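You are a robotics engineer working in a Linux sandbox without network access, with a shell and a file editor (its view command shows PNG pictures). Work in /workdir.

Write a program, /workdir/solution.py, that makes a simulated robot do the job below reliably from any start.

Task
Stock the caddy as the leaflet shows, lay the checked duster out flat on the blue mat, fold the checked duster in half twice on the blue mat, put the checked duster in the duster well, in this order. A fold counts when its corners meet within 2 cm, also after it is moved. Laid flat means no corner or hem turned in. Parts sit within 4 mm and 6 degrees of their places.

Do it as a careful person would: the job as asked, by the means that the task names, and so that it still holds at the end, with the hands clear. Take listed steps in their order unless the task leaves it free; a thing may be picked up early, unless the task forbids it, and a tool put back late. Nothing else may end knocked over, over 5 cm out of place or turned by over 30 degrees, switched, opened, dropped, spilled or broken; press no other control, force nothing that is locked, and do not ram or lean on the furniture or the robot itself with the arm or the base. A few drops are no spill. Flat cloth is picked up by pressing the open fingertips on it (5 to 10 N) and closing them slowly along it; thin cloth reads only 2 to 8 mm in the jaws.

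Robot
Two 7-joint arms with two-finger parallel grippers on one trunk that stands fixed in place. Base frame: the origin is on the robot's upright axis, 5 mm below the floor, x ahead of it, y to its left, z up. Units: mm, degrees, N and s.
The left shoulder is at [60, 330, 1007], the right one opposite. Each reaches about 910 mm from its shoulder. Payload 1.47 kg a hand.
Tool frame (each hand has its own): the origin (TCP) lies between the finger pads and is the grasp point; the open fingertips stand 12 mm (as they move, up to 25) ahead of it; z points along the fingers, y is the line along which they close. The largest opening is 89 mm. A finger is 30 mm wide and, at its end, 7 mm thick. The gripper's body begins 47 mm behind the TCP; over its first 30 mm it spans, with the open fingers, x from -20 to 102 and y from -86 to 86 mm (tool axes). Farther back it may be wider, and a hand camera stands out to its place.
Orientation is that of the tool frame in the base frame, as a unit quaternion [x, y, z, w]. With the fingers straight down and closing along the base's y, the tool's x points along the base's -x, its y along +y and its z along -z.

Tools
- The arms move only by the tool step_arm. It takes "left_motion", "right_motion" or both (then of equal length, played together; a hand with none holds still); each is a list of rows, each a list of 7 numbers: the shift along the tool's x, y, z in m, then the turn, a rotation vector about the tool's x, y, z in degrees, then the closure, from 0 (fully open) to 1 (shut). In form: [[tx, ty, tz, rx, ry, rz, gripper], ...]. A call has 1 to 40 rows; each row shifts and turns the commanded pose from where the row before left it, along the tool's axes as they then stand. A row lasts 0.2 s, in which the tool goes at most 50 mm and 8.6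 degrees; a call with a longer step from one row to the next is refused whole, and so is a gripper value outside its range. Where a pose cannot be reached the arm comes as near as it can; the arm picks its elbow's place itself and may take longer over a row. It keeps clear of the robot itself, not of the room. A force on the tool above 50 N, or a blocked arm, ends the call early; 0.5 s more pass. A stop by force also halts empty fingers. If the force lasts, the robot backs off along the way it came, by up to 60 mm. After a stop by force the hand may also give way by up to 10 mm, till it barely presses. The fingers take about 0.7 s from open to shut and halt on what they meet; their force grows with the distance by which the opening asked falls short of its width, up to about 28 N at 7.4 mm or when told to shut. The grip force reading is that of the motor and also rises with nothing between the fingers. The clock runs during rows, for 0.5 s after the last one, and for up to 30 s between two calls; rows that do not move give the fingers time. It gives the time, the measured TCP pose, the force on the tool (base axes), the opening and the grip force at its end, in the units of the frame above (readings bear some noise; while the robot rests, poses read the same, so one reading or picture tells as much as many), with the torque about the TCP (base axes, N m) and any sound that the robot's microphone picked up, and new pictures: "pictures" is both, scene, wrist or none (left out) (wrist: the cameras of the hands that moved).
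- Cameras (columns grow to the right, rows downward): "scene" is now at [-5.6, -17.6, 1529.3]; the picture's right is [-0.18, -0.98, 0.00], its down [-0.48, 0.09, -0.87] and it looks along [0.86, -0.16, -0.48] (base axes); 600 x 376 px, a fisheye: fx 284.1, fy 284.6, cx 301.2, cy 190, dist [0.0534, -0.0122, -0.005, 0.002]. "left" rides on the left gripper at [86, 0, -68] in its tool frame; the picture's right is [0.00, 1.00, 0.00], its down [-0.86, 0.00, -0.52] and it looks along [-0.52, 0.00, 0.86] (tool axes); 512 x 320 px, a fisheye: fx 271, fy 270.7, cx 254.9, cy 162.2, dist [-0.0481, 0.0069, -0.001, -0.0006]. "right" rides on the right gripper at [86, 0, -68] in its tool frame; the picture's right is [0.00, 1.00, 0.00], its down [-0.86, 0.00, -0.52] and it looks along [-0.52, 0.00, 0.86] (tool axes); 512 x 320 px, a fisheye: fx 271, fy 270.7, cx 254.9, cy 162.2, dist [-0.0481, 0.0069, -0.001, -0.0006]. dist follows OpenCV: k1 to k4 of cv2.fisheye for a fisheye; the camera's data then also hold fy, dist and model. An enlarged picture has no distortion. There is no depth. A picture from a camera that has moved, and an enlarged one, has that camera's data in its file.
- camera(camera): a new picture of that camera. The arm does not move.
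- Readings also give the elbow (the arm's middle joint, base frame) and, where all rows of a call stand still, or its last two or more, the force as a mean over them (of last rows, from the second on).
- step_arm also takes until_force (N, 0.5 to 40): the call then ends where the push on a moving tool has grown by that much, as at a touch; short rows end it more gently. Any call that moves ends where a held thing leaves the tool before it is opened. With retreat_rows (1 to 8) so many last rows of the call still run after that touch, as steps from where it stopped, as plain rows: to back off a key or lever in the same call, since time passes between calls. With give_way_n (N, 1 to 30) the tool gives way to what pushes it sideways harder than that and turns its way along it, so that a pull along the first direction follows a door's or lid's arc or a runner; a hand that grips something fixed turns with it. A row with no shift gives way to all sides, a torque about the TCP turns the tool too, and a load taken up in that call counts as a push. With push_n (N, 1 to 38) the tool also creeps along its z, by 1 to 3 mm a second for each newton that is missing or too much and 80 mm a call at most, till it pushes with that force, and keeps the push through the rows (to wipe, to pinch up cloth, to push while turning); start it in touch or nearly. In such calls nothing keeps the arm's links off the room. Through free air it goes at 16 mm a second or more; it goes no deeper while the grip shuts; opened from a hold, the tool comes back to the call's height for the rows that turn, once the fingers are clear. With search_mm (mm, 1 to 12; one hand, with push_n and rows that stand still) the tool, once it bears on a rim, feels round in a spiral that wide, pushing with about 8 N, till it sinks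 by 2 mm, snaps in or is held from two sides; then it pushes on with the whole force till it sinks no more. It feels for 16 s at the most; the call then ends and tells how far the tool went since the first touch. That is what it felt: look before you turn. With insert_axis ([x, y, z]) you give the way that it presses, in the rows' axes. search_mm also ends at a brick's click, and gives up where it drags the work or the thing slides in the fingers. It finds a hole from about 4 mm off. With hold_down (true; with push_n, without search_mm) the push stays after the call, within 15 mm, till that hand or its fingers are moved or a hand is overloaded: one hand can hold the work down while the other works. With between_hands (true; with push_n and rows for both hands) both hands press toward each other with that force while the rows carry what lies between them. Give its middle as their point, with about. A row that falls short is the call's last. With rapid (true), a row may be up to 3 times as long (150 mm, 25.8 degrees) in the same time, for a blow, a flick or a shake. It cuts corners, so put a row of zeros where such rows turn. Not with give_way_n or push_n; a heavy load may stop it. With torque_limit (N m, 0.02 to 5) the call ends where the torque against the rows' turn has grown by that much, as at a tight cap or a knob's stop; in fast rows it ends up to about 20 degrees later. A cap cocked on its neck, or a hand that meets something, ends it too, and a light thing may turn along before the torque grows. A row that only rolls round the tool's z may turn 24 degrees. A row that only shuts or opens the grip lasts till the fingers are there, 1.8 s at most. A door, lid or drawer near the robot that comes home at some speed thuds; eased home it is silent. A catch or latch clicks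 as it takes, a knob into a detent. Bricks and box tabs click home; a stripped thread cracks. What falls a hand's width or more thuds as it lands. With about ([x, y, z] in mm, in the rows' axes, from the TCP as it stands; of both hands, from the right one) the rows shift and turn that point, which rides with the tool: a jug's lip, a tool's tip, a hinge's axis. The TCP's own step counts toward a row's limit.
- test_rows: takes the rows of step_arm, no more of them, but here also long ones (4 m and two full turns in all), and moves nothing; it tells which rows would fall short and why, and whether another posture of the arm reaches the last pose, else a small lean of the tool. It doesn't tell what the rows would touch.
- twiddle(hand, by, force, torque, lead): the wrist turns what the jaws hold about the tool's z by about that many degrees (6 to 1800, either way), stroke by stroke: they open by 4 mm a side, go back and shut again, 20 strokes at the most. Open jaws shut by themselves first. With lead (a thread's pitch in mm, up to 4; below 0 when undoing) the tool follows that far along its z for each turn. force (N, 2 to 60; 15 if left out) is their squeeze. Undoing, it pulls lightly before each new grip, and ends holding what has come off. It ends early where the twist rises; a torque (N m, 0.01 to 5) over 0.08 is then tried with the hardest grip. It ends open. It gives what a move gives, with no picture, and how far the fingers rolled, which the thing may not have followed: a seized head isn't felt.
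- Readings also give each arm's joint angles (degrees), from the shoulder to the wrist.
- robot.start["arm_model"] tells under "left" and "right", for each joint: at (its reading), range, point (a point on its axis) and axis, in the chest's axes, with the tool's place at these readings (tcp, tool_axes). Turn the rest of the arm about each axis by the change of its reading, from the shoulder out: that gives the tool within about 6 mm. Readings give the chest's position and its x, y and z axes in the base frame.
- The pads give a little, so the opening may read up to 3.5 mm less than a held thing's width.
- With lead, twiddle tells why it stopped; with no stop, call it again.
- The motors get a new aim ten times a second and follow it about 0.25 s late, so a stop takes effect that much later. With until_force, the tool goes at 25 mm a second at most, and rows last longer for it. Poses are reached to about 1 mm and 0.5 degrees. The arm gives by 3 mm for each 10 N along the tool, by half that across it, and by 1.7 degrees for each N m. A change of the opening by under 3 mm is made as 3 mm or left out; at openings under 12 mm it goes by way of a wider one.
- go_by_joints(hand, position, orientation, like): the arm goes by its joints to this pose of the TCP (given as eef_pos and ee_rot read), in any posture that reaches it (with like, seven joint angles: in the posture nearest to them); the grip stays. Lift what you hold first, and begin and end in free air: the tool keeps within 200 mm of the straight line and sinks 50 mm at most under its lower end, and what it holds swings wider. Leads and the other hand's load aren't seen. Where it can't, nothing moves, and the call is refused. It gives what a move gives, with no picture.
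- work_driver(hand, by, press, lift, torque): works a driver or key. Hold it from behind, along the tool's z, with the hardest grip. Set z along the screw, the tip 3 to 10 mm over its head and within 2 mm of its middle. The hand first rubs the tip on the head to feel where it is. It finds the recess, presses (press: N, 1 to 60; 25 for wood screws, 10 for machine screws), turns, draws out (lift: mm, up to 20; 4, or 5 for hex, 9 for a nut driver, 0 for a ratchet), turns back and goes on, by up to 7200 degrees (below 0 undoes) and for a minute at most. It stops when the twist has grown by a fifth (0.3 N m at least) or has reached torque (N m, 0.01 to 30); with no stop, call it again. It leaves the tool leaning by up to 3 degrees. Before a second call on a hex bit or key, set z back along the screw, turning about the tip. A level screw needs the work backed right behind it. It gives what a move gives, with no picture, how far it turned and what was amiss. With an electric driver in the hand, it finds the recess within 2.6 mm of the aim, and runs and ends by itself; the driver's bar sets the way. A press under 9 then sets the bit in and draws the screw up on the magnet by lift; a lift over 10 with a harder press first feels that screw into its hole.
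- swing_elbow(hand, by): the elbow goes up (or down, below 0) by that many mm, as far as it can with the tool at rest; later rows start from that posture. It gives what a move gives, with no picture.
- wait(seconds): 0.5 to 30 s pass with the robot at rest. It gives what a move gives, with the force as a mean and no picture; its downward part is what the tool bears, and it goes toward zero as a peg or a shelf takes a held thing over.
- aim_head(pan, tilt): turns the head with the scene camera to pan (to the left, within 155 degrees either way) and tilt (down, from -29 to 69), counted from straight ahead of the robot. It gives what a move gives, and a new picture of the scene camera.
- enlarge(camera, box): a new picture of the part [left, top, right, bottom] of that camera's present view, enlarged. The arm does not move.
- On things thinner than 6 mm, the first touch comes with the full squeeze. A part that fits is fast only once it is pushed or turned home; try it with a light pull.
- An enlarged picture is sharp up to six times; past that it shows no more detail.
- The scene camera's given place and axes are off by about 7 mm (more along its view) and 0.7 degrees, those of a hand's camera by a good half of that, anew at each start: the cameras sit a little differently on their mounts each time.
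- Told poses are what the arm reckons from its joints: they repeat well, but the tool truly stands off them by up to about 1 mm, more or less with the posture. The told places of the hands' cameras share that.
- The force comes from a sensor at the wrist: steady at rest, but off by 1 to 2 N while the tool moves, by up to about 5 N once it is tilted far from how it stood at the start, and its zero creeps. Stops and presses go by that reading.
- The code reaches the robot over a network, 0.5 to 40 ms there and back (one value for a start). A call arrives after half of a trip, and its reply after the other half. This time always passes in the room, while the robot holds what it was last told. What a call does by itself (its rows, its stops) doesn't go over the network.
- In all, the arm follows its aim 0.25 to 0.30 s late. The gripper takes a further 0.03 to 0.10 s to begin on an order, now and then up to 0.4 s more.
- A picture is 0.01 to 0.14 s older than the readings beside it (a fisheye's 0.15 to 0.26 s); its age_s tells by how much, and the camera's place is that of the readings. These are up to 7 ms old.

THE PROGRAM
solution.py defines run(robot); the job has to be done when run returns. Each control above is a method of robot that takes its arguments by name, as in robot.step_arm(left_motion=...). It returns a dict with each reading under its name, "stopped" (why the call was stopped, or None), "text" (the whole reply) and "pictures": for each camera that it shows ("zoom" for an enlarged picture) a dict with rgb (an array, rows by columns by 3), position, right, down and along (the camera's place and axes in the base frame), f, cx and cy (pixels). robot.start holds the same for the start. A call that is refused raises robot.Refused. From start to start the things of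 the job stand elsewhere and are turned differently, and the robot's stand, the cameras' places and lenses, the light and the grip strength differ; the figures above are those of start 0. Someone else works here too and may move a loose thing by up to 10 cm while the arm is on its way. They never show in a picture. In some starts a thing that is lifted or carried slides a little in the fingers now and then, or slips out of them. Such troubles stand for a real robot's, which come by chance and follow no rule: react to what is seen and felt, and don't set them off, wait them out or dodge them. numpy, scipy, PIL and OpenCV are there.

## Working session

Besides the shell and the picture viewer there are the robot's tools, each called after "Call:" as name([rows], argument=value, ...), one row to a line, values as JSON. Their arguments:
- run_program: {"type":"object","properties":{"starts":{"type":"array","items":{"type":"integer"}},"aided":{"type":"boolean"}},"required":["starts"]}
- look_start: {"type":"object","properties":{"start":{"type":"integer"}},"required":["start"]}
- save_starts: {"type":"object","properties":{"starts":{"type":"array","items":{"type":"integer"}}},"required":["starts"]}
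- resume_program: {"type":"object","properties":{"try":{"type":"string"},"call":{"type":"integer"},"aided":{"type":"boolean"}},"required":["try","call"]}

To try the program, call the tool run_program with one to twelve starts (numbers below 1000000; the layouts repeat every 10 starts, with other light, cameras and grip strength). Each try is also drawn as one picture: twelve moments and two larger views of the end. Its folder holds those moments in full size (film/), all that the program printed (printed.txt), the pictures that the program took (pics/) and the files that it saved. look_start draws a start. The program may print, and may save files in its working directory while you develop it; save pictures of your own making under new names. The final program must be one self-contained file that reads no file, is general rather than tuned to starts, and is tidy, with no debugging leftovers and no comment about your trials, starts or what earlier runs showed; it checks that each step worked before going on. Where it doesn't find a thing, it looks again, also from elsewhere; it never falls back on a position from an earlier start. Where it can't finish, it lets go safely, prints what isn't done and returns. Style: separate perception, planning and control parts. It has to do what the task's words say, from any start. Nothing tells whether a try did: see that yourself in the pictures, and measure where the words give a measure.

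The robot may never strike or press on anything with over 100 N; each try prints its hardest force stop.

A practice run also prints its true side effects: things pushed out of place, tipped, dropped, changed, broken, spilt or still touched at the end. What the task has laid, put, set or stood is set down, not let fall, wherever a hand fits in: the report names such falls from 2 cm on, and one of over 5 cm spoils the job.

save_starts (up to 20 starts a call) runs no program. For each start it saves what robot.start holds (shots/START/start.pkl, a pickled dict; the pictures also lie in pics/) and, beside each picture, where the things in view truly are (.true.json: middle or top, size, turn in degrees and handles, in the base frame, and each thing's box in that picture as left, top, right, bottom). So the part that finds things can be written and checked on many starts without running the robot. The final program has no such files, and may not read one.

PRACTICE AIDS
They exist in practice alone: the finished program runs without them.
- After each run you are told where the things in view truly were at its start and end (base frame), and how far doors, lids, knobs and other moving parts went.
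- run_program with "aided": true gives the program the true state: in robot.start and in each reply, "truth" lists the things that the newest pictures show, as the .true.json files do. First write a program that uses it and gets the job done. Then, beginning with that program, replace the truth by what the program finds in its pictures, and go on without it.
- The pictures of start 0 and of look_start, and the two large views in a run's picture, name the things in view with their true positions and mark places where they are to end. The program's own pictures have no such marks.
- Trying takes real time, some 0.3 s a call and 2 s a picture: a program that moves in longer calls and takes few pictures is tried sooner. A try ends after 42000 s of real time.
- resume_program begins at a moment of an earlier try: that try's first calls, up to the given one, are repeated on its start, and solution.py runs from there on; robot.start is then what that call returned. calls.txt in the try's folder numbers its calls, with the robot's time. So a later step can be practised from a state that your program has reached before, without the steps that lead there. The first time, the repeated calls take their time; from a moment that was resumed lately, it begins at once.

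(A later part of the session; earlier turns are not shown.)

```bash
cd /workdir && cat src/p6_plan.py src/p75_clothplan.py
```

```text
# ======================================================================================
# Planning: what the arms can reach
# ======================================================================================

SHOULDERS = {"left": vec(60, 330, 1007), "right": vec(60, -330, 1007)}
FINGERS_DOWN = np.diag([1.0, -1.0, -1.0])


def leaning(lean):
    """The turn that leans downward fingers toward the level vector lean, by its length."""
    return turn([lean[1], -lean[0], 0])


def tool_pose(p, yaw=0.0, lean=(0, 0)):
    """A tool pose whose camera side points along yaw."""
    return Pose(p, leaning(lean) @ turn_z(yaw) @ FINGERS_DOWN)


def azimuth(hand, point):
    return heading(point - SHOULDERS[hand])


def tool_coordinates(hand, pose, roll=0.0):
    """Position, yaw and lean of a tool pose, with the yaw that needs the wrist's roll nearest to roll."""
    along = pose.R[:, 2]
    lean = np.degrees(np.arccos(np.clip(-along[2], -1, 1))) * unit(along[:2])
    middle = azimuth(hand, pose.p) + roll
    return np.r_[pose.p, middle + wrap(heading(leaning(-lean) @ pose.R[:, 0]) - middle), lean]


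def wrist_roll(hand, pose):
    return tool_coordinates(hand, pose)[3] - azimuth(hand, pose.p)


def wrist_place(hand, pose):
    along = pose.R[:, 2]
    flange = pose.p - 247 * along
    inward = SHOULDERS[hand] - flange
    return flange + 76 * unit(inward - (inward @ along) * along)


def spare_reach(hand, pose):
    """How much farther the arm could stretch at this tool pose; negative if it is out of reach."""
    return 640 - float(norm(wrist_place(hand, pose) - SHOULDERS[hand]))


def wrist_bend(hand, pose):
    """The angle from the tool up to the forearm; where it passes zero, the wrist flips over."""
    arm = wrist_place(hand, pose) - SHOULDERS[hand]
    span = norm(arm)
    forearm = np.arcsin(arm[2] / span) - np.arccos(min((351 ** 2 + span ** 2 - 298 ** 2) / (2 * 351 * span), 1))
    return float(np.degrees(forearm - np.arctan2(pose.R[2, 2], pose.R[:2, 2] @ unit(arm[:2])))) - 13


def reachable(hand, pose):
    return spare_reach(hand, pose) >= 0 and wrist_bend(hand, pose) >= 8 and abs(wrist_roll(hand, pose)) <= 145


def within_reach(hand, pose):
    """The pose, leaned away from the shoulder by as little as brings it within reach."""
    for lean in range(0, 80, 2):
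        leaned = Pose(pose.p, leaning(lean * toward(azimuth(hand, pose.p))) @ pose.R)
        if spare_reach(hand, leaned) >= 0:
            break
    return leaned


PARKED = {"left": tool_pose([540, 600, 1100]), "right": tool_pose([540, -590, 1100])}
PARKED_JOINTS = [-30, 15, 0, 80, 0, 85, -30]
CLEAR_OF_MAT = {"left": tool_pose([600, 400, 1080]), "right": PARKED["right"]}


class Relief:
    """The heights of the things on the table, as a map with a margin round each of them."""
    CORNER, CELL, SHAPE = vec(200, -800), 2.0, (520, 900)

    def __init__(self, mat, boxes, margin=4):
        self.mat, self.level = mat, mat.p[2]
        self.heights = np.full(self.SHAPE, self.level, np.float32)
        for corners in sorted((box.corners() for box in boxes), key=lambda c: c[:, 2].max()):
            cells = 16 * (corners[:, :2] - self.CORNER)[:, ::-1] / self.CELL
            cv2.fillConvexPoly(self.heights, cv2.convexHull(cells.astype(np.int32)), corners[:, 2].max(), shift=4)
        across = 2 * int(margin / self.CELL) + 1
        self.heights = cv2.dilate(self.heights, cv2.getStructuringElement(cv2.MORPH_ELLIPSE, (across, across)))

    def bears(self, points):
        """Which points lie between the table's front edge, just before the mat, and the end of the arms' reach."""
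        return np.abs(self.mat.local(points)[..., 0] - 35) < MAT_SIZE[0] / 2 + 75

    def clearance(self, points):
        cells = np.clip(np.rint((points[..., :2] - self.CORNER) / self.CELL), 0, np.subtract(self.SHAPE, 1)).astype(int)
        return (points[..., 2] - self.heights[cells[..., 0], cells[..., 1]]).min(-1)

    def under_hand(self, pose, opening):
        """How far the hand could sink from this pose before it touches something."""
        return self.clearance(pose(hand_points(round(opening))))


@dataclass
class Option:
    """A pose that a hand could take, and how much speaks against it."""
    hand: str
    pose: Pose
    cost: float

    def balls(self):
        """The hand and the arm as balls (x, y, z, radius)."""
        wrist, shoulder = wrist_place(self.hand, self.pose), SHOULDERS[self.hand]
        elbow = (wrist + shoulder) / 2 + UP * np.sqrt(max(325 ** 2 - norm(wrist - shoulder) ** 2 / 4, 0))
        return np.vstack([np.column_stack([self.pose(HAND_BALLS[:, :3]), HAND_BALLS[:, 3]]),
                          np.insert(np.linspace([wrist, shoulder], elbow, 6).reshape(-1, 3), 3, ARM_RADIUS, axis=1)])


def arm_gap(a, b, rise=0):
    """The least distance between two arms, with the first raised by rise."""
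    return float((norm(a.balls[:, None, :3] + rise * UP - b.balls[:, :3]) - a.balls[:, None, 3] - b.balls[:, 3]).min())


def choose(options, rises=(0,)):
    """The cheapest choice of one option for each hand in which the arms keep clear of each other."""
    for choice in sorted(itertools.product(*options), key=lambda c: sum(option.cost for option in c)):
        if len(choice) == 1 or all(arm_gap(*choice, rise) > 20 for rise in rises):
            return {option.hand: option for option in choice}
    raise Trouble("the hands cannot get there")


def moving_order(starts, paths):
    """Whether the hands best follow their paths together or one after the other, as groups of hands."""
    def room(order):
        stands, gaps = {hand: [Option(hand, starts[hand], 0)] for hand in HANDS}, []
        for group in order:
            for hand in group:
                knots = [tool_coordinates(hand, within_reach(hand, pose)) for pose in (starts[hand], *paths[hand])]
                stands[hand] = [Option(hand, tool_pose(c[:3], c[3], c[4:]), 0)
                                for a, b in zip(knots, knots[1:]) for c in np.linspace(a, b, 9)[1:]]
            gaps += [arm_gap(*(s[min(k, len(s) - 1)] for s in stands.values())) for k in range(len(stands[group[0]]))]
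            stands = {hand: s[-1:] for hand, s in stands.items()}
        return np.minimum(np.array(gaps) - 70, 0).min()

    return max([[list(paths)], *([[hand] for hand in order] for order in itertools.permutations(paths))], key=room)


# ======================================================================================
# Planning: holding the duster
# ======================================================================================

PINCH_HOVER, PINCH_OVERHANG, RELEASE_OPENING, SMOOTHING_SPAN, PATTING_RUN = 70, 9, 16, 50, 28
DOUBLED_CLOTH, FOUR_LAYERS = 1.25, 2.75
RIDGE_OPENING, RIDGE_LIFT, FOLD_DEPTH = 44, 170, 28
FIRST_SLOPE = ((-240, 155), (-228, 128), (-140, 92), (-80, 52), (-36, 22), (0, 4))
SECOND_SLOPE = ((-170, 135), (-160, 108), (-105, 80), (-60, 45), (-25, 20), (0, 9))


@dataclass
class Pinch(Option):
    """A way to pinch the cloth: the fingers close along way and meet at point, while the hand moves by shift."""
    point: np.ndarray
    way: np.ndarray
    opening: float
    shift: np.ndarray
    tip: Tip = None

    @property
    def yaw(self):
        return tool_coordinates(self.hand, self.pose)[3]

    @property
    def tilt(self):
        return float(np.degrees(np.arcsin(self.pose.R[2, 0])))

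    def yaw_for(self, way, point):
        """The yaw that turns the pinch this way at point, as far as the wrist rolls with ease."""
        ahead = azimuth(self.hand, point)
        return ahead + np.clip(wrap(self.yaw + heading(way) - heading(self.way) - ahead), -120, 120)

    def aimed_at(self, tip, deeper):
        """The same pinch for a tip that lies a little elsewhere, gathering so much more."""
        move = tip.p - self.tip.p + deeper * self.way
        return Pinch(self.hand, self.pose.shifted(move), self.cost, self.point + move, self.way, self.opening + deeper,
                     self.shift + deeper / 2 * self.way, tip)

    def leaned(self, lean):
        """The same pinch with the fingers pointing a little toward lean, which raises the finger on that side."""
        return replace(self, pose=Pose(self.point, leaning(lean)) * self.pose.shifted(-self.point))

    def strain(self, way, point):
        """How hard it is on the wrist to turn the pinch this way at point."""
        roll = abs(wrap(self.yaw + heading(way) - heading(self.way) - azimuth(self.hand, point)))
        return 0.1 * roll + 0.6 * max(roll - 120, 0)


def pinch_options(hand, point, way, opening, relief, shift=np.zeros(3), least_tilt=-16):
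    """The poses in which both fingertips stand on the mat for this pinch."""
    options = []
    for yaw, tilt in itertools.product(heading(way) + vec(-90, 90), range(least_tilt, 53, 4)):
        R = tool_pose(point, yaw, tilt * toward(yaw)).R
        pose = Pose(point - R @ [-13 * np.clip(R[2, 0] / 0.17, -1, 1), 0, fingertip_lead(0)], R)
        opened = pose.shifted(-shift + (fingertip_lead(opening) - fingertip_lead(0)) * -R[:, 2])
        if reachable(hand, pose) and reachable(hand, opened) and relief.under_hand(opened, opening) > -4:
            options.append(Pinch(hand, pose, abs(tilt) + 0.1 * abs(wrist_roll(hand, pose)), point, way, opening, shift))
    return options


def tip_options(hand, tip, depth, relief, goal=None):
    """The ways to gather so much cloth at a tip against the inner finger. goal tells where the tip will go."""
    options, opening = [], depth + PINCH_OVERHANG
    for skew in range(-45, 46, 15):
        way = turn_z(skew) @ tip.inward
        for pinch in pinch_options(hand, tip.p + 7 * tip.inward + (depth - 7) * way, way, opening, relief, opening / 2 * way):
            pinch.tip = tip
            pinch.cost += skew ** 2 / 40 + (pinch.strain(goal.inward, goal.p) if goal else 0)
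            options.append(pinch)
    return options


def smoothing_options(hand, start, outward, relief):
    """The ways to set the shut fingers down at start and to open them, so that one holds and one strokes outward."""
    options = []
    for skew in range(-30, 31, 15):
        shift = SMOOTHING_SPAN / 2 * turn_z(skew) @ outward
        options += [Pinch(hand, p.pose, p.cost + skew ** 2 / 30, p.point, p.way, 0, shift + 1.5 * UP).leaned(3.5 * p.way)
                    for p in pinch_options(hand, start + shift, unit(shift), SMOOTHING_SPAN, relief)]
    return options


def patting_options(hand, tip, relief):
    """The ways to press the shut fingertips on a tip, after they have pushed it outward."""
    return [Pinch(hand, p.pose, p.cost + skew ** 2 / 30, p.point, p.way, 0, -PATTING_RUN * tip.inward)
            for skew in range(-45, 46, 15)
            for p in pinch_options(hand, tip.p, turn_z(skew) @ tip.inward, 0, relief)]


def holding_options(pinch, relief, before, point, yaw, slant=(0, 0), weights=(1, 1)):
    """The tool poses that hold the pinched cloth at point, with no part of the fingertips below it.

    slant holds the leans, along and across the pads, that suit the cloth best, and weights how much each matters.
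    before is the hand's last pose.
    """
    held, options = pinch.pose.local(pinch.point), []
    fingers = np.vstack([box.corners() for box in hand_boxes(RELEASE_OPENING) if box.kind == "finger"])
    for change in itertools.product(range(-54, 67, 6), range(-60, 61, 6)):
        tilt, roll = np.add(slant, change)
        R = turn_z(yaw) @ leaning([0, roll]) @ leaning([tilt, 0]) @ FINGERS_DOWN
        pose = Pose(at_height(point - R @ held, point[2] - (fingers @ R[2]).min()), R)
        if reachable(pinch.hand, pose) and relief.under_hand(pose, RELEASE_OPENING) > 0:
            swing = np.degrees(norm(R[:, 2] - before.R[:, 2]))
            options.append(Option(pinch.hand, pose, norm(np.multiply(change, weights)) ** 2 + 0.5 * swing ** 2))
    return options


def plan_route(pinches, stations, relief):
    """Tool paths that take the pinched cloth through stations: for each hand a list of (point, yaw[, slant])."""
    paths = {hand: [pinch.pose] for hand, pinch in pinches.items()}
    for step in zip(*(stations[hand] for hand in pinches)):
        chosen = choose([holding_options(pinch, relief, paths[hand][-1], *station)
                         for (hand, pinch), station in zip(pinches.items(), step)])
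        for hand, option in chosen.items():
            paths[hand].append(option.pose)
    return {hand: path[1:] for hand, path in paths.items()}


def ridge_pinches(ends, relief, spin, upright=None):
    """Pinches for both ends of a ridge that is going to be turned by spin; one hand may have to stand upright."""
    way = unit(np.cross(ends["left"] - ends["right"], UP))
    options = [pinch_options(hand, point, way, RIDGE_OPENING, relief, least_tilt=-32) for hand, point in ends.items()]
    for pinch in itertools.chain(*options):
        roll = pinch.yaw + spin - azimuth(pinch.hand, (ends["left"] + ends["right"]) / 2)
        pinch.cost += pinch.tilt ** 2 / (1 if pinch.hand == upright else 20) + 10 * max(abs(roll) - 125, 0)
    return choose(options)


def plan_fold(pinches, goal, slope, lean, relief):
    """Paths for a fold: the hands lift a ridge by its ends, so that the halves hang side by side.

    They turn it anticlockwise as needed and trail it along the x of goal, where the ridge comes to lie. They sink so
    gently that the mat combs the hems back, and the fingers lean to the rear, or else the upper half would jut out.
    """
    middle = (pinches["left"].point + pinches["right"].point) / 2
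    spin, top = 45 + wrap(goal.yaw - heading(pinches["left"].way) - 45, 180), middle + RIDGE_LIFT * UP
    line = [goal([x, 0, z]) for x, z in slope]
    steps = [(top + share * (line[0] - top), share) for share in np.arange(5) / 5] + [(point, 1) for point in line]
    stations = {}
    for hand, pinch in pinches.items():
        roll = -lean * toward(pinch.yaw + spin + 90) @ goal.R[:, 0]
        stations[hand] = [(point + turn_z(share * spin) @ (pinch.point - middle), pinch.yaw + share * spin,
                           (pinch.tilt, share * roll), (6, 2)) for point, share in steps]
    return plan_route(pinches, stations, relief)


def plan_stowing(edge, way, caddy, relief):
    """Pinch and path for the left hand to take a fold, at edge and closing along way, and trail it into the well."""
    opening = FOLD_DEPTH + PINCH_OVERHANG
    options = pinch_options("left", edge + FOLD_DEPTH * way, way, opening, relief, opening / 2 * way)
    for pinch in options:
        pinch.cost += pinch.strain(-caddy.R[:, 1], caddy.p)
    # The inner finger stands on four layers, and the outer one has to reach down to the mat.
    pinch = choose([options])["left"].leaned(6 * way)
    yaw, start = pinch.yaw_for(-caddy.R[:, 1], caddy.p), pinch.point + 22 * UP
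    line = [caddy([-8, y, z]) for y, z in ((-185, 50), (-110, 60), (-40, 48), (40, 25), (68, 5))]
    stations = [(start + share * (line[0] - start), pinch.yaw + share * (yaw - pinch.yaw)) for share in np.arange(4) / 4]
    stations = [(*station, (pinch.tilt, 0)) for station in stations + [(point, yaw) for point in line]]
    return {"left": pinch}, plan_route({"left": pinch}, {"left": stations}, relief)


def plan_fetching(points, relief):
    """Pinch and path for the left hand to take the cloth at one of these points and to trail it onto the mat."""
    for point in points:
        point = point - relief.clearance(point[None]) * UP
        options = [pinch for way in range(0, 180, 45) for pinch in pinch_options("left", point, toward(way), 40, relief)]
        if options:
            pinches = choose([options])
            line = [point + 360 * UP, *(relief.mat([-60, y, z]) for y, z in ((130, 370), (100, 200), (10, 20)))]
            return pinches, plan_route(pinches, {"left": [(p, pinches["left"].yaw) for p in line]}, relief)
    raise Trouble("the duster was not found")


def probing_pose(hand, corner, depths):
    """The tool pose in which the shut fingertips reach just so far into a corner, along each of its two sides."""
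    sides = [turn_z(angle) @ corner.inward for angle in (-45, 45)]
    rolls = [wrap(heading(side) - azimuth(hand, corner.p), 180) for side in sides]
    widths = (15, 7) if abs(rolls[0]) < abs(rolls[1]) else (7, 15)
    place = corner.p + np.subtract(depths, widths) @ sides + fingertip_lead(0) * UP
    return tool_pose(place, azimuth(hand, corner.p) + min(rolls, key=abs))


def peek_pose(hand, point):
    """A tool pose that puts the hand's camera straight above point."""
    yaw = azimuth(hand, point)
    for tilt in range(20, 60, 4):
        R = tool_pose(point, yaw, tilt * toward(yaw)).R
        pose = Pose(point + 210 * UP - R @ CAMERA_PLACE, R)
        if spare_reach(hand, pose) >= 0:
            break
    return pose


def fold_misfit(corners):
    """How far apart corners that lie like this would end up after a perfect first fold."""
    line = unit(corners[2] + corners[3] - corners[0] - corners[1])
    return max(abs((corners[1] - corners[0]) @ line), abs((corners[2] - corners[3]) @ line))
```

```bash
cd /workdir && cat src/p8_control.py src/p90_site.py exp/f3.py src/explib.py
```

```text
# ======================================================================================
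# Control: arms and cameras
# ======================================================================================

ROW_TIME, ROWS_PER_CALL, ROW_TURN = 0.2, 40, 8.0


def closure_for(opening):
    return float(np.clip(1 - opening / MAX_OPENING, 0, 1))


def as_path(poses):
    return poses if isinstance(poses, list) else [poses]


class Arms:
    """Moves the hands through tool poses given in the base frame."""

    def __init__(self, robot):
        self.robot, self.state = robot, dict(robot.start)
        self.closure = {hand: 1.0 if self.state[f"{hand}_grip_force"] > 5 else closure_for(self.opening(hand))
                        for hand in HANDS}
        self.aims = {}

    def pose(self, hand):
        return Pose(self.state[f"{hand}_eef_pos"], Rotation.from_quat(self.state[f"{hand}_ee_rot"]).as_matrix())

    def opening(self, hand):
        return float(self.state[f"{hand}_opening"])

    def force(self, hand):
        return vec(*self.state[f"{hand}_ft_force"])

    def shape(self, hand):
        return [box.placed(self.pose(hand)) for box in hand_boxes(self.opening(hand))]

    def coordinates(self, hand):
        """Where the next rows begin: under a load that bends the arm, this is its last aim and not its reading."""
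        roll = self.state[f"{hand}_joint angles"][6] * (1 if hand == "left" else -1)
        return tool_coordinates(hand, self.aims.pop(hand, self.pose(hand)), roll)

    def play(self, rows, **options):
        """Runs rows for one hand or both; gives the reason if they were stopped."""
        for first in range(0, max(map(len, rows.values())), ROWS_PER_CALL):
            motions = {f"{hand}_motion": np.array(r[first:first + ROWS_PER_CALL], float).tolist()
                       for hand, r in rows.items()}
            self.state.update(self.robot.step_arm(**motions, **options))
            if self.state["stopped"]:
                if "as much as was asked" not in self.state["stopped"]: log("   STOPPED:", self.state["stopped"][:150], [self.force(h) for h in rows])  # DEV
                return self.state["stopped"]
        return None

    def rows_along(self, paths, speed):
        """Rows that lead the hands through their waypoints in step with each other."""
        knots = {hand: np.array([self.coordinates(hand), *(tool_coordinates(hand, pose) for pose in path)])
                 for hand, path in paths.items()}
        legs = np.array([np.diff(k, axis=0) for k in knots.values()])
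        lengths = np.maximum(norm(legs[..., :3]) / (speed * ROW_TIME),
                             (np.abs(legs[..., 3]) + norm(legs[..., 4:])) / ROW_TURN).max(0)
        times = np.r_[0, np.cumsum(lengths + 1e-6)]
        ticks = np.linspace(0, times[-1], int(np.ceil(times[-1])) + 1)
        rows = {}
        for hand, knot in knots.items():
            poses = [tool_pose(c[:3], c[3], c[4:]) for c in np.array([np.interp(ticks, times, k) for k in knot.T]).T]
            steps = [a.inverse() * b for a, b in zip(poses, poses[1:])]
            rows[hand] = [[*s.p / 1000, *Rotation.from_matrix(s.R).as_rotvec(degrees=True), self.closure[hand]]
                          for s in steps]
        return rows

    def still(self, hand, count):
        return [[0] * 6 + [self.closure[hand]]] * count

    def move(self, paths, speed=230, settle=2, loaded=False):
        """Moves through free air; each hand is given a pose or a list of them, and leans where it must."""
        paths = {hand: [within_reach(hand, pose) for pose in as_path(path)] for hand, path in paths.items()}
        rows = self.rows_along(paths, speed)
        stopped = self.play({hand: r + self.still(hand, settle) for hand, r in rows.items()})
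        if stopped:
            raise Trouble(f"a move was {stopped}")
        for hand, path in paths.items():
            miss, twist = norm(self.pose(hand).p - path[-1].p), angle_between(self.pose(hand).R, path[-1].R)
            if miss > 3 + 9 * loaded or twist > 1.5 + loaded: log("   off", hand, tool_coordinates(hand, path[-1]), miss, twist, spare_reach(hand, path[-1]), self.state[f"{hand}_joint angles"], [l for l in self.state["text"].split("\n") if not l.startswith(("left_", "right_", "time", "chest", "head")) and "allow a turn" not in l][:2])  # DEV
            if miss > 25 or twist > 8:
                raise Trouble(f"the {hand} hand fell short of its aim")
            if loaded:
                self.aims[hand] = path[-1]

    def travel(self, paths, settle=2):
        """Moves hands that are not tied to each other, in an order that keeps the arms apart."""
        paths = {hand: as_path(path) for hand, path in paths.items()}
        for group in moving_order({hand: self.pose(hand) for hand in HANDS}, paths):
            self.move({hand: paths[hand] for hand in group}, settle=settle)

    def park(self, poses):
        """Moves to these poses, high over the table, and there restores a posture that has drifted."""
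        for attempt in range(2):
            try:
                self.travel(poses)
            except Trouble:
                if attempt:
                    raise
            for hand, pose in poses.items():
                joints = self.state[f"{hand}_joint angles"]
                if joints[1] < 0 or abs(joints[2]) > 30 or joints[5] < 0:
                    self.restore(hand, pose)
            if all(norm(self.pose(hand).p - pose.p) < 25 for hand, pose in poses.items()):
                return

    def restore(self, hand, pose):
        before = self.state[f"{hand}_joint angles"]  # DEV
        with contextlib.suppress(self.robot.Refused):
            self.state.update(self.robot.go_by_joints(hand=hand, position=pose.p.tolist(), like=PARKED_JOINTS,
                                                      orientation=Rotation.from_matrix(pose.R).as_quat().tolist()))
        log("   restore", hand, np.round(before), np.round(self.state[f"{hand}_joint angles"]), self.state["stopped"])  # DEV

    def touch(self, hand, path, force, speed=25):
        """Moves slowly toward a pose, or through a list of them, until the hand meets this force; tells whether it did."""
        return bool(self.play(self.rows_along({hand: as_path(path)}, speed), until_force=force))

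    def grip(self, openings, rows=1):
        """Sets the openings of the hands, spread over so many rows."""
        ramps = {hand: np.linspace(self.closure[hand], closure_for(width), rows + 1)[1:]
                 for hand, width in openings.items()}
        self.closure.update({hand: ramp[-1] for hand, ramp in ramps.items()})
        return self.play({hand: [[0] * 6 + [c] for c in ramp] for hand, ramp in ramps.items()})

    def lift(self, hands, height, speed):
        """Raises the hands from where they are, whatever they hold."""
        if hands:
            paths = {hand: [within_reach(hand, self.pose(hand).shifted(height * UP))] for hand in hands}
            self.play(self.rows_along(paths, speed))

    def press(self, hand, force):
        """Lets a hand sink the last few mm until it presses with this force; gives its height there."""
        self.play({hand: self.still(hand, 9)}, push_n=force, insert_axis=(-self.pose(hand).R[2]).tolist())
        return self.pose(hand).p[2]

    def press_and_grip(self, shifts, force, opening):
        """Presses the fingertips down and brings them slowly to this opening, while each hand moves by its shift."""
        count, rows = 1 + int(max(abs(self.opening(hand) - opening) for hand in shifts) / 3.5), {}
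        for hand, shift in shifts.items():
            step = self.pose(hand).R.T @ shift / count / 1000
            ramp = np.linspace(self.closure[hand], closure_for(opening), count + 1)[1:]
            rows[hand] = self.still(hand, 4) + [[*step, 0, 0, 0, closure] for closure in ramp]
            self.closure[hand] = ramp[-1]
            rows[hand] += self.still(hand, 2)
        down = unit(-sum(self.pose(hand).R[2] for hand in shifts))
        return self.play(rows, push_n=force, insert_axis=down.tolist())


class Cameras:
    """Takes enlarged pictures and keeps what is known of each camera's mounting error and colour cast."""

    def __init__(self, robot, arms):
        self.robot, self.arms = robot, arms
        self.mounts = {name: np.zeros(6) for name in ("scene", *HANDS)}
        self.whites, self.lenses, self.places = {}, {}, {}
        for hand in HANDS:
            picture = robot.start["pictures"].get(hand) or robot.camera(camera=hand)["pictures"][hand]
            self.lenses[hand], self.places[hand] = picture, arms.pose(hand).inverse() * told_pose(picture)

    def aim_head(self, pan, tilt):
        self.lenses["scene"] = self.robot.aim_head(pan=pan, tilt=tilt)["pictures"]["scene"]
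        self.places["scene"] = told_pose(self.lenses["scene"])

    def look(self, name, target, radius):
        """An enlarged view of what lies within radius of target."""
        lens = self.lenses[name]
        local = (self.arms.pose(name) * self.places[name] if name in HANDS else self.places[name]).local(target)
        size = vec(*lens["rgb"].shape[1::-1])
        half = np.clip(lens["f"] * np.arctan2(radius, norm(local)), size[0] / 12, size[1] / 2)
        middle = np.clip(fisheye_pixel(lens, local), half, size - half)
        box = [int(round(v)) for v in (*(middle - half), *(middle + half))]
        picture = self.robot.enlarge(camera=name, box=box)["pictures"]["zoom"]
        view = View(picture, self.mounts[name], screens=[box for hand in HANDS for box in self.arms.shape(hand)])
        view.balance(self.whites.setdefault(name, white_point(view)))
        keep_view(name, picture, view, self)  # DEV
        return view


# ======================================================================================
# The job: finding the workplace
# ======================================================================================

WORK_AHEAD = vec(700, 150, 755)


class Site:
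    """The robot with its workplace: where the caddy and the mat are, and how the cameras sit."""

    def __init__(self, robot):
        self.arms = Arms(robot)
        self.cameras = Cameras(robot, self.arms)
        self.caddy = self.mat = None
        self.parts = {}

    def obstacles(self, without=None):
        """The boxes of the caddy, its board and the parts as last seen."""
        return ([box.placed(self.caddy) for box in CADDY + BOARD]
                + [part.box(pose) for part, pose in self.parts.items() if part is not without])

    def relief(self, more=(), without=None, margin=4):
        return Relief(self.mat, [*self.obstacles(without), *more], margin)

    def follow_caddy(self, view):
        """Takes note if the caddy has been shifted."""
        hidden_by = [part.box(pose) for part, pose in self.parts.items()]
        frame, support = fit_model(view, self.caddy, CADDY_RIMS, (5, 3, 2), (10, 10, 0.01, 2), hidden_by)
        log("caddy", frame.p - self.caddy.p, frame.yaw - self.caddy.yaw, support)  # DEV
        if support < 0.5:
            guess = match_model(view, CADDY_MODEL, self.caddy, (290, 400), (0,), range(-30, 31, 2))
            frame, support = fit_model(view, guess, CADDY_RIMS, (8, 5, 3, 2), (30, 30, 0.01, 5), hidden_by)
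        if support > 0.5 and norm(frame(CADDY[0].corners()) - self.caddy(CADDY[0].corners())).max() > 1.5:
            self.caddy = frame

    def survey(self):
        self.arms.park(PARKED)
        for pan, tilt in ((8, 48), (25, 44), (-12, 44)):
            self.cameras.aim_head(pan, tilt)
            view = self.cameras.look("scene", turn_z(pan - 8) @ WORK_AHEAD, 650)
            around, yaws = Pose(WORK_AHEAD), range(-20, 21, 2)
            self.caddy = match_model(view, CADDY_MODEL, around, (400, 800), (0,), yaws)
            self.mat = match_model(view, MAT_MODEL, around.shifted(TABLE_LEVEL * UP), (400, 900), (0,), yaws)
            if self.calibrate_hands() and self.calibrate_head():
                return
        raise Trouble("the caddy and the mat were not found")

    def calibrate_hands(self):
        """The left camera looks at the caddy and the right one at the mat, each from four sides."""
        frames = {"left": self.caddy * Pose([0, 130, 0]), "right": self.mat * Pose([0, 0, 65])}
        views = {hand: [] for hand in HANDS}
        for at, yaw, lean in (((-70, -30, 200), -80, (10, -12)), ((-180, 0, 210), 0, (58, 0)),
                              ((-70, 30, 200), 80, (10, 12)), ((-60, 0, 200), 0, (25, 0))):
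            self.arms.move({hand: within_reach(hand, frames[hand] * tool_pose(at, yaw, lean)) for hand in HANDS},
                           settle=3)
            for hand in HANDS:
                views[hand].append(self.cameras.look(hand, frames[hand].p, 300))
        supports = self.fit_hands(views)
        log("hands", supports, self.cameras.mounts, off_truth(self.caddy, "duster well"), off_truth(self.mat, "blue mat"))  # DEV
        self.arms.park(PARKED)
        return min(supports) > 0.55

    def fit_hands(self, views):
        mounts = self.cameras.mounts
        mounts["left"], self.caddy, first = calibrate(views["left"], CADDY_MODEL, self.caddy, 24)
        level = Pose([*self.mat.p[:2], self.caddy.p[2] + TABLE_LEVEL], self.mat.R)
        mounts["right"], self.mat, second = calibrate(views["right"], MAT_MODEL, level, 0)
        return first, second

    def calibrate_head(self):
        """Finds the head camera's mounting error from the caddy and the mat, whose places are known by now."""
        views = [self.cameras.look("scene", self.caddy([0, 70, 0]), 270), self.cameras.look("scene", self.mat.p, 320)]
        self.cameras.mounts["scene"], support = fit_mount(views, (CADDY_MODEL, MAT_MODEL), (self.caddy, self.mat))
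        log("head", support, self.cameras.mounts["scene"])  # DEV
        return support > 0.55
def loops(site, span):
    D = Duster(site); t0 = DEV["time"]
    for loop in range(12):
        if DEV["time"] > t0 + span: break
        try:
            sheet, c = D.spread(-45 if loop else 180); record(D, "FLAT", c); log("FLAT")
            D.stow(D.fold_again(D.fold_once(c)))
        except Trouble as e:
            log("TROUBLE!", e); D.let_go()
def main(robot):
    DEV["rng"] = np.random.default_rng(int(robot.start["pictures"]["scene"]["rgb"].sum()))
    site = DEV["site"] = Site(robot); site.survey(); S = Stocker(site); S.stock()
    log("STOCKED", [p.name for p in S.missing()]); loops(site, 1100)
run = guarded(main)
import numpy as np, pickle, time, cv2
from scipy.spatial.transform import Rotation as Rot, Slerp

def orient(o):
    """o = (yaw, tx, ty): tool x heading, lean of fingers toward +x, +y in degrees."""
    return Rot.from_rotvec([o[2], -o[1], 0], degrees=True) * Rot.from_euler('z', o[0], degrees=True) * Rot.from_quat([1, 0, 0, 0])

def project(pic, P):
    d = np.asarray(P, float) - pic['position']
    x, y, z = d @ pic['right'], d @ pic['down'], d @ pic['along']
    if pic.get('model') == 'fisheye':
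        r = np.hypot(x, y) + 1e-9; t = np.arctan2(r, z); k = pic['dist']
        td = t * (1 + k[0]*t**2 + k[1]*t**4 + k[2]*t**6 + k[3]*t**8)
        return np.stack([pic['cx'] + pic['f']*td*x/r, pic['cy'] + pic['fy']*td*y/r], -1)
    return np.stack([pic['cx'] + pic['f']*x/z, pic['cy'] + pic['f']*y/z], -1)

class Ctl:
    def __init__(s, robot):
        s.r = robot; s.last = robot.start
        s.p = {h: np.array(robot.start[h+'_eef_pos'], float) for h in ('left','right')}
        s.o = {}
        for h in s.p:
            R=Rot.from_quat(robot.start[h+'_ee_rot']); z=R.apply([0,0,1])
            a=np.degrees(np.arccos(min(1,-z[2]))); n=np.hypot(z[0],z[1])+1e-9
            tx,ty=a*z[0]/n,a*z[1]/n
            x=(Rot.from_rotvec([ty,-tx,0],degrees=True).inv()*R).apply([1,0,0])
            yaw=np.degrees(np.arctan2(x[1],x[0]))
            j=robot.start[h+'_joint angles'][6]
            guess = (j-30) if h=='left' else -(j-30)
            yaw += 360*np.round((guess-yaw)/360)
            s.o[h]=np.array([yaw,tx,ty])
        s.g = {h: (1.0 if robot.start[h+'_grip_force']>5 else 1-robot.start[h+'_opening']/89) for h in s.p}
        s.g = {h: float(np.clip(v,0,1)) for h,v in s.g.items()}
    def rows(s, h, p, o, n):
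        p0,o0 = s.p[h], s.o[h]
        out=[]; pp,Rp=p0,orient(o0)
        for i in range(1,n+1):
            pi = p0+(p-p0)*i/n; Ri = orient(o0+(o-o0)*i/n)
            out.append([*(Rp.inv().apply(pi-pp)/1000), *(Rp.inv()*Ri).as_rotvec(degrees=True), s.g[h]])
            pp,Rp=pi,Ri
        s.p[h],s.o[h]=p,o
        return [[float(v) for v in r] for r in out]
    def move(s, step=40, turn=7.5, quiet=False, **kw):
        tg={}
        for h in ('left','right'):
            if h in kw:
                p,o=kw.pop(h)
                tg[h]=(s.p[h] if p is None else np.array(p,float), s.o[h] if o is None else np.array(o,float))
        n=int(max(max(1,np.ceil(np.linalg.norm(p-s.p[h])/step),np.ceil((abs(o[0]-s.o[h][0])+np.linalg.norm((o-s.o[h])[1:]))/turn)) for h,(p,o) in tg.items()))
        rows={h:s.rows(h,p,o,n) for h,(p,o) in tg.items()}
        for i in range(0,n,40):
            s.last=s.r.step_arm(**{h+'_motion':v[i:i+40] for h,v in rows.items()},**kw)
            if s.last['stopped']: break
        for h in tg:
            if not quiet: s.say(h)
            if s.last['stopped']: s.p[h]=np.array(s.last[h+'_eef_pos'])
        return s.last
    def say(s,h):
        L=s.last
        print(L['time'],h,s.p[h].round(1),s.o[h].round(),'->',L[h+'_eef_pos'],'dR %.1f'%np.degrees((orient(s.o[h]).inv()*Rot.from_quat(L[h+'_ee_rot'])).magnitude()),'F',L[h+'_ft_force'],'op',L[h+'_opening'],L[h+'_grip_force'],'j',np.round(L[h+'_joint angles']),L['stopped'])
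    def grip(s,h,opening,n=1,**kw):
        g=float(np.clip(1-opening/89,0,1))
        s.last=s.r.step_arm(**{h+'_motion':[[0,0,0,0,0,0,float(s.g[h]+(g-s.g[h])*(i+1)/n)] for i in range(n)]},**kw)
        s.g[h]=g; s.say(h)
        return s.last
    def zoom(s,cam,pic,P,half):
        u=project(pic,P)
        H,W=pic['rgb'].shape[:2]
        return s.r.enlarge(camera=cam,box=[int(max(0,u[0]-half)),int(max(0,u[1]-half)),int(min(W,u[0]+half)),int(min(H,u[1]+half))])
def thing(r,name):
    return [t for t in r['truth'] if t['name']==name]
import builtins
_log=open('log.txt','w')
def print(*a):
    builtins.print(*a,file=_log,flush=True)
def corners(r):
    t=thing(r,'checked duster')
    if not t: return None
    print('   corners',t[0]['own_corners'],t[0]['lies_open'],t[0]['top_z'])
    return np.array(t[0]['own_corners'])
def pinch(c,h,push=6,n=8):
    g0=c.g[h]
    rows=[[0,0,0,0,0,0,g0]]*5+[[0,0,0,0,0,0,float(g0+(1-g0)*(i+1)/n)] for i in range(n)]+[[0,0,0,0,0,0,1.0]]*2
    c.last=c.r.step_arm(**{h+'_motion':rows},push_n=push); c.g[h]=1.0
    c.say(h); c.p[h]=np.array(c.last[h+'_eef_pos'])
```

```bash
cd /workdir && sed -n 1,194p src/p2_models.py | grep -n -A60 -i "def fingertip_lead\|MAX_OPENING =" | head -110; sed -n 1,110p src/p3_see.py; cat pick.py lib.py | head -90
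```

```text
155:MAX_OPENING = 89.0
156-CAMERA_PLACE = vec(86, 0, -68)
157-
158-
159-def leaflet_boxes(foot):
160-    """The room that the leaflet may take in the mat's frame, leaning back from x = foot."""
161-    return [Box.spanning((foot + (z - 15) / 2, 450), (-260, 330), (0, z)) for z in range(15, 271, 15)]
162-
163-
164:def fingertip_lead(opening):
165-    """How far the fingertips stand ahead of the TCP."""
166-    return float(np.interp(opening, (0, 25, 45, 70, 89), (25, 24.5, 22.5, 18, 12)))
167-
168-
169-def hand_boxes(opening):
170-    """A hand's shape in its tool frame."""
171-    tip, gap, boxes = fingertip_lead(opening), opening / 2, []
172-    for s in (-1, 1):
173-        boxes += [Box.spanning((-15, 15), (s * gap, s * (gap + 11)), (tip - 38, tip), "finger"),
174-                  Box(Pose([0, s * (gap + 22), tip - 62], turn([35 * s, 0, 0])), vec(26, 16, 52), "finger"),
175-                  Box.spanning((-8, 8), (0, s * (gap + 42)), (tip - 95, tip - 77))]
176-    return boxes + [Box.spanning((-23, 23), (-50, 50), (-90, -45)), Box.spanning((-38, 38), (-48, 48), (-250, -90)),
177-                    Box.spanning((-56, -30), (-18, 18), (-117, -75)), Box.spanning((66, 107), (-18, 18), (-97, -57))]
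178-
179-
180-@functools.lru_cache(maxsize=None)
181-def hand_points(opening):
182-    """Points all over a hand's surface in its tool frame, with some room round all but the fingers."""
183-    points = []
184-    for box in hand_boxes(opening):
185-        size, spacing = (box.size, 5) if box.kind == "finger" else (box.size + 10, 10)
186-        grid = np.array(list(itertools.product(*(np.linspace(-1, 1, int(s / spacing) + 2) for s in size))))
187-        points.append(box.pose(grid[np.abs(grid).max(1) == 1] * size / 2))
188-    return np.vstack(points)
189-
190-
191-# A nearly shut hand as balls (x, y, z, radius) in its tool frame.
192-HAND_BALLS = np.array([(0, 0, 5, 24), (0, -25, -45, 32), (0, 25, -45, 32), (0, 0, -90, 48), (0, 0, -140, 48),
193-                       (0, 0, -195, 48), (0, 0, -247, 52), (-43, 0, -96, 26), (86, 0, -77, 28)], float)
194-ARM_RADIUS = 52.0

# ======================================================================================
# Perception: pictures, edges and model fitting
# ======================================================================================

def told_pose(picture):
    axes = np.array([picture["right"], picture["down"], picture["along"]], float).T
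    return Pose(picture["position"], Rotation.from_matrix(axes).as_matrix())


def fisheye_pixel(lens, local):
    """Where a point in the camera's frame shows in its whole (fisheye) picture."""
    off_axis = np.arctan2(norm(local[:2]), local[2])
    radius = lens["f"] * off_axis * np.polyval([*lens.get("dist", [])[::-1], 1], off_axis ** 2)
    return vec(lens["cx"], lens["cy"]) + radius * unit(local[:2])


class View:
    """An enlarged (pinhole) picture with its camera's pose, corrected for the mounting error."""

    def __init__(self, picture, mount=np.zeros(6), white=np.ones(3), screens=()):
        self.raw = picture["rgb"].astype(np.float32)
        self.told = told_pose(picture)
        self.f, self.centre = picture["f"], vec(picture["cx"], picture["cy"])
        self.screens = list(screens)
        self.correct(mount)
        self.balance(white)

    def correct(self, mount):
        self.pose = self.told.nudged(mount)

    def balance(self, white):
        self.rgb = self.raw / np.asarray(white, np.float32)
        hsv = cv2.cvtColor(cv2.GaussianBlur(self.rgb, (0, 0), 0.8), cv2.COLOR_RGB2HSV)
        self.hue, self.saturation, self.value = cv2.split(hsv)
        self.likenesses = {}

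    def project(self, points):
        local = self.pose.local(points)
        return self.centre + self.f * local[..., :2] / np.maximum(local[..., 2:], 1.0)

    def rays(self, pixels):
        flat = (np.asarray(pixels, float) - self.centre) / self.f
        return unit(np.concatenate([flat, np.ones_like(flat[..., :1])], -1) @ self.pose.R.T)

    def on_level(self, pixels, z):
        """Where the rays through these pixels meet the level z."""
        rays = self.rays(pixels)
        return self.pose.p + rays * ((z - self.pose.p[2]) / np.minimum(rays[..., 2:], -1e-3))

    def within(self, pixels, margin=3):
        limit = vec(*self.raw.shape[1::-1]) - 1 - margin
        return np.all((pixels > margin) & (pixels < limit), -1)

    def scale_at(self, points):
        """Pixels per mm."""
        return self.f / np.maximum(self.pose.local(points)[..., 2], 1.0)

    def sees(self, points, boxes=()):
        """Which points lie in the picture, hidden neither by the boxes nor by the hands."""
        offset = points - self.pose.p
        rays, reach = unit(offset), norm(offset)
        seen = self.within(self.project(points))
        for box in [*boxes, *self.screens]:
            seen &= box.hit(self.pose.p, rays) > reach - 0.5
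        return seen

    def plan(self, image, frame, half, step):
        """The image drawn onto the x-y plane of frame: rows run along x and columns along y."""
        shape = (2 * np.asarray(half) / step).astype(int) + 1
        basis = np.column_stack([frame.R[:, 1] * step, frame.R[:, 0] * step,
                                 frame([-half[0], -half[1], 0]) - self.pose.p])
        lens = np.array([[self.f, 0, self.centre[0]], [0, self.f, self.centre[1]], [0, 0, 1]])
        return cv2.warpPerspective(np.asarray(image, np.float32), lens @ self.pose.R.T @ basis,
                                   (int(shape[1]), int(shape[0])), flags=cv2.INTER_LINEAR | cv2.WARP_INVERSE_MAP)

    def likeness(self, colour):
        """How well each pixel matches a named colour, from 0 to 1."""
        if colour not in self.likenesses:
            hue, spread, low, high = COLOURS[colour]
            fit = np.minimum.reduce([(spread - np.abs(wrap(self.hue - hue))) / 6, (self.saturation - low) / 0.06,
                                     (high - self.saturation) / 0.06, (self.value - 8) / 6])
            self.likenesses[colour] = np.clip(0.5 + fit, 0, 1).astype(np.float32)
        return self.likenesses[colour]


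def sample(image, pixels):
    """Interpolated values of an image at pixel positions of any shape."""
    pixels = np.asarray(pixels, np.float32)
    flat = pixels.reshape(-1, 2)
    padded = np.zeros((len(flat) // 1024 + 1, 1024, 2), np.float32)
    padded.reshape(-1, 2)[:len(flat)] = flat
    values = cv2.remap(image, padded, None, cv2.INTER_LINEAR, borderMode=cv2.BORDER_REPLICATE)
    return values.reshape(-1, *image.shape[2:])[:len(flat)].reshape(pixels.shape[:-1] + image.shape[2:])


def white_point(view):
    """The camera's colour cast, taken from the bright, nearly grey surfaces in view."""
    pixels = cv2.GaussianBlur(view.raw, (0, 0), 2).reshape(-1, 3)
    darkest = pixels.min(1)
    grey = (darkest > 0.62 * pixels.max(1)) & (pixels.max(1) < 250)
    if grey.sum() < 500:
        return np.ones(3)
    bright = pixels[grey & (darkest > 0.7 * np.percentile(darkest[grey], 98))]
    return np.median(bright / bright.mean(1, keepdims=True), axis=0)


def edge_normals(view, points, directions):
    pixels = view.project(points)
    along = unit(view.project(points + directions) - pixels)
"""pick.py size cols run:n,n,n[:crop] ..."""
from lib import *
size,cols=int(sys.argv[1]),int(sys.argv[2]); ims=[]
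for a in sys.argv[3:]:
    r,ns=a.split(':')
    for n in ns.split(','):
        if not os.path.exists(f'runs/{r}/v{int(n.rstrip("z")):03d}.pkl'): continue
        z=n.endswith('z'); v=lv(r,int(n.rstrip('z'))); im=bright(v.img).copy(); K=tk(v)
        for k,c in zip(K,((0,255,0),(255,0,255),(0,255,255),(255,255,255))): cv2.circle(im,tuple(int(a) for a in np.clip(v.project(k),-99,999)),2 if z else 3,c,-1)
        if z:
            t=[t for t in v.d['truth'] if t['name']=='checked duster'][0]; u=v.project(np.array(t['centre'])); h=int(max(np.abs(v.project(np.array(t['corners']))-u).max()*1.25,70)); im=cv2.getRectSubPix(im,(2*h,2*h),tuple(map(float,u)))
        im=cv2.resize(im,(size,size),interpolation=cv2.INTER_AREA); cv2.putText(im,f"{r.split('start')[-1]}:{n} {v.d['tag']}",(2,12),0,.42,(255,0,255),1); ims.append(im)
mont(ims,'/workdir/tmp/a.png',cols)
import glob,pickle,time,sys
for _f in sorted(glob.glob('/workdir/src/p[0-9]*.py'))+['/workdir/src/dev.py']: exec(compile(open(_f).read(),_f,'exec'))
from mont import mont
DEV['echo']=True
np.set_printoptions(precision=2,suppress=True,linewidth=170)
def load(s): return pickle.load(open(f'/workdir/runs/008_start{s}/views.pkl','rb'))
def tr(S,n): return [t for t in S['truth'] if t['name']==n]
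def lv(f,n=None):
    """load a kept view: returns View with .d (dict), .caddy, .mat"""
    if n is not None: f=f'/workdir/runs/{f}/v{n:03d}.pkl'
    d=pickle.load(open(f,'rb')); p=d['picture']; p['rgb']=cv2.imdecode(p['rgb'],1)
    v=View(p,d['mount'],d['white'],[b.placed(Pose(a,R)) for a,R,o in d['hands'].values() for b in hand_boxes(o)])
    v.d=d; v.caddy=Pose(*d['caddy']) if 'caddy' in d else None; v.mat=Pose(*d['mat']) if 'mat' in d else None; v.img=p['rgb']; v.file=f
    return v
def draw_rims(v,frame,rims,img=None,col=(255,0,255)):
    img=v.img.copy() if img is None else img
    for r in rims:
        for u in v.project(frame(r.points()[0])): cv2.circle(img,(int(u[0]*8),int(u[1]*8)),8,col,-1,cv2.LINE_AA,3)
    return img
def grey(a): return np.dstack([np.clip(a*255,0,255).astype(np.uint8)]*3)
def tf(v,name):
    t=[t for t in v.d['truth'] if t['name']==name]
    return Pose(t[0]['top'],turn_z(t[0]['yaw']+90)) if t else None
def tk(v):
    t=[t for t in v.d['truth'] if t['name']=='checked duster']
    return np.array(t[0]['own_corners']) if t else np.zeros((0,3))
def draw_sil(S,K=(),lines=False,tips=None):
    im=grey(.4+S.lines*8) if lines else np.clip(S.rgb*200/max(1,np.percentile(S.rgb,98)),0,255).astype(np.uint8)
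    px=lambda p:tuple(int(round(a)) for a in S.pixels_at(p))
    for t in S.tips() if tips is None else tips:
        for d in (t.onward,t.backward): cv2.line(im,px(t.p),px(t.p+30*d),(255,0,255),1,cv2.LINE_AA)
        cv2.putText(im,f'{t.trueness:.2f}',px(t.p-22*t.inward+[4,-16,0]),0,.5,(255,255,255),1)
    for k in K: cv2.circle(im,px(S.view.on_level(S.view.project(k),S.frame.p[2])),5,(0,255,0),1)
    return im[70:520,70:590]
def sil(v): return Silhouette(v, v.mat * Pose([-6, -4, 0]), MAT_SIZE / 2 + [7, 10])
def draw_sil(S,K=()):
    im=np.clip(S.rgb*210/max(1,np.percentile(S.rgb,98)),0,255).astype(np.uint8).copy()
    cv2.polylines(im,[S.pixels_at(S.outline).round().astype(np.int32)],True,(255,0,255),1)
    for k in K: cv2.circle(im,tuple(S.pixels_at(k).round().astype(int).tolist()),3,(0,255,0),-1)
    return im[::-1,::-1].copy()
def states(run):
    out=[]
    with open(f'/workdir/runs/{run}/states.pkl','rb') as f:
        while True:
            try: out.append(pickle.load(f))
            except EOFError: return out
def bright(im,size=None):
    im=np.clip(im*min(2.5,210/np.percentile(im,98)),0,255).astype(np.uint8)
    return im if size is None else cv2.resize(im,size,interpolation=cv2.INTER_AREA)
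def draw_part(v,part,pose,size=150,half=75,poses=()):
    im=bright(v.img).copy(); u=v.project(pose.p); h=half*v.scale_at(pose.p)
    M=np.array([[size/2/h,0,size/2-u[0]*size/2/h],[0,size/2/h,size/2-u[1]*size/2/h]]); im=cv2.warpAffine(im,M,(size,size))
    for P,c in zip((pose,*poses),((0,255,0),(255,0,255))):
        for q in v.project(P(part.contour(P.local(v.pose.p))[0]))@M[:,:2].T+M[:,2]: cv2.circle(im,tuple((q*8).astype(int).tolist()),4,c,-1,cv2.LINE_AA,3)
    return im
```

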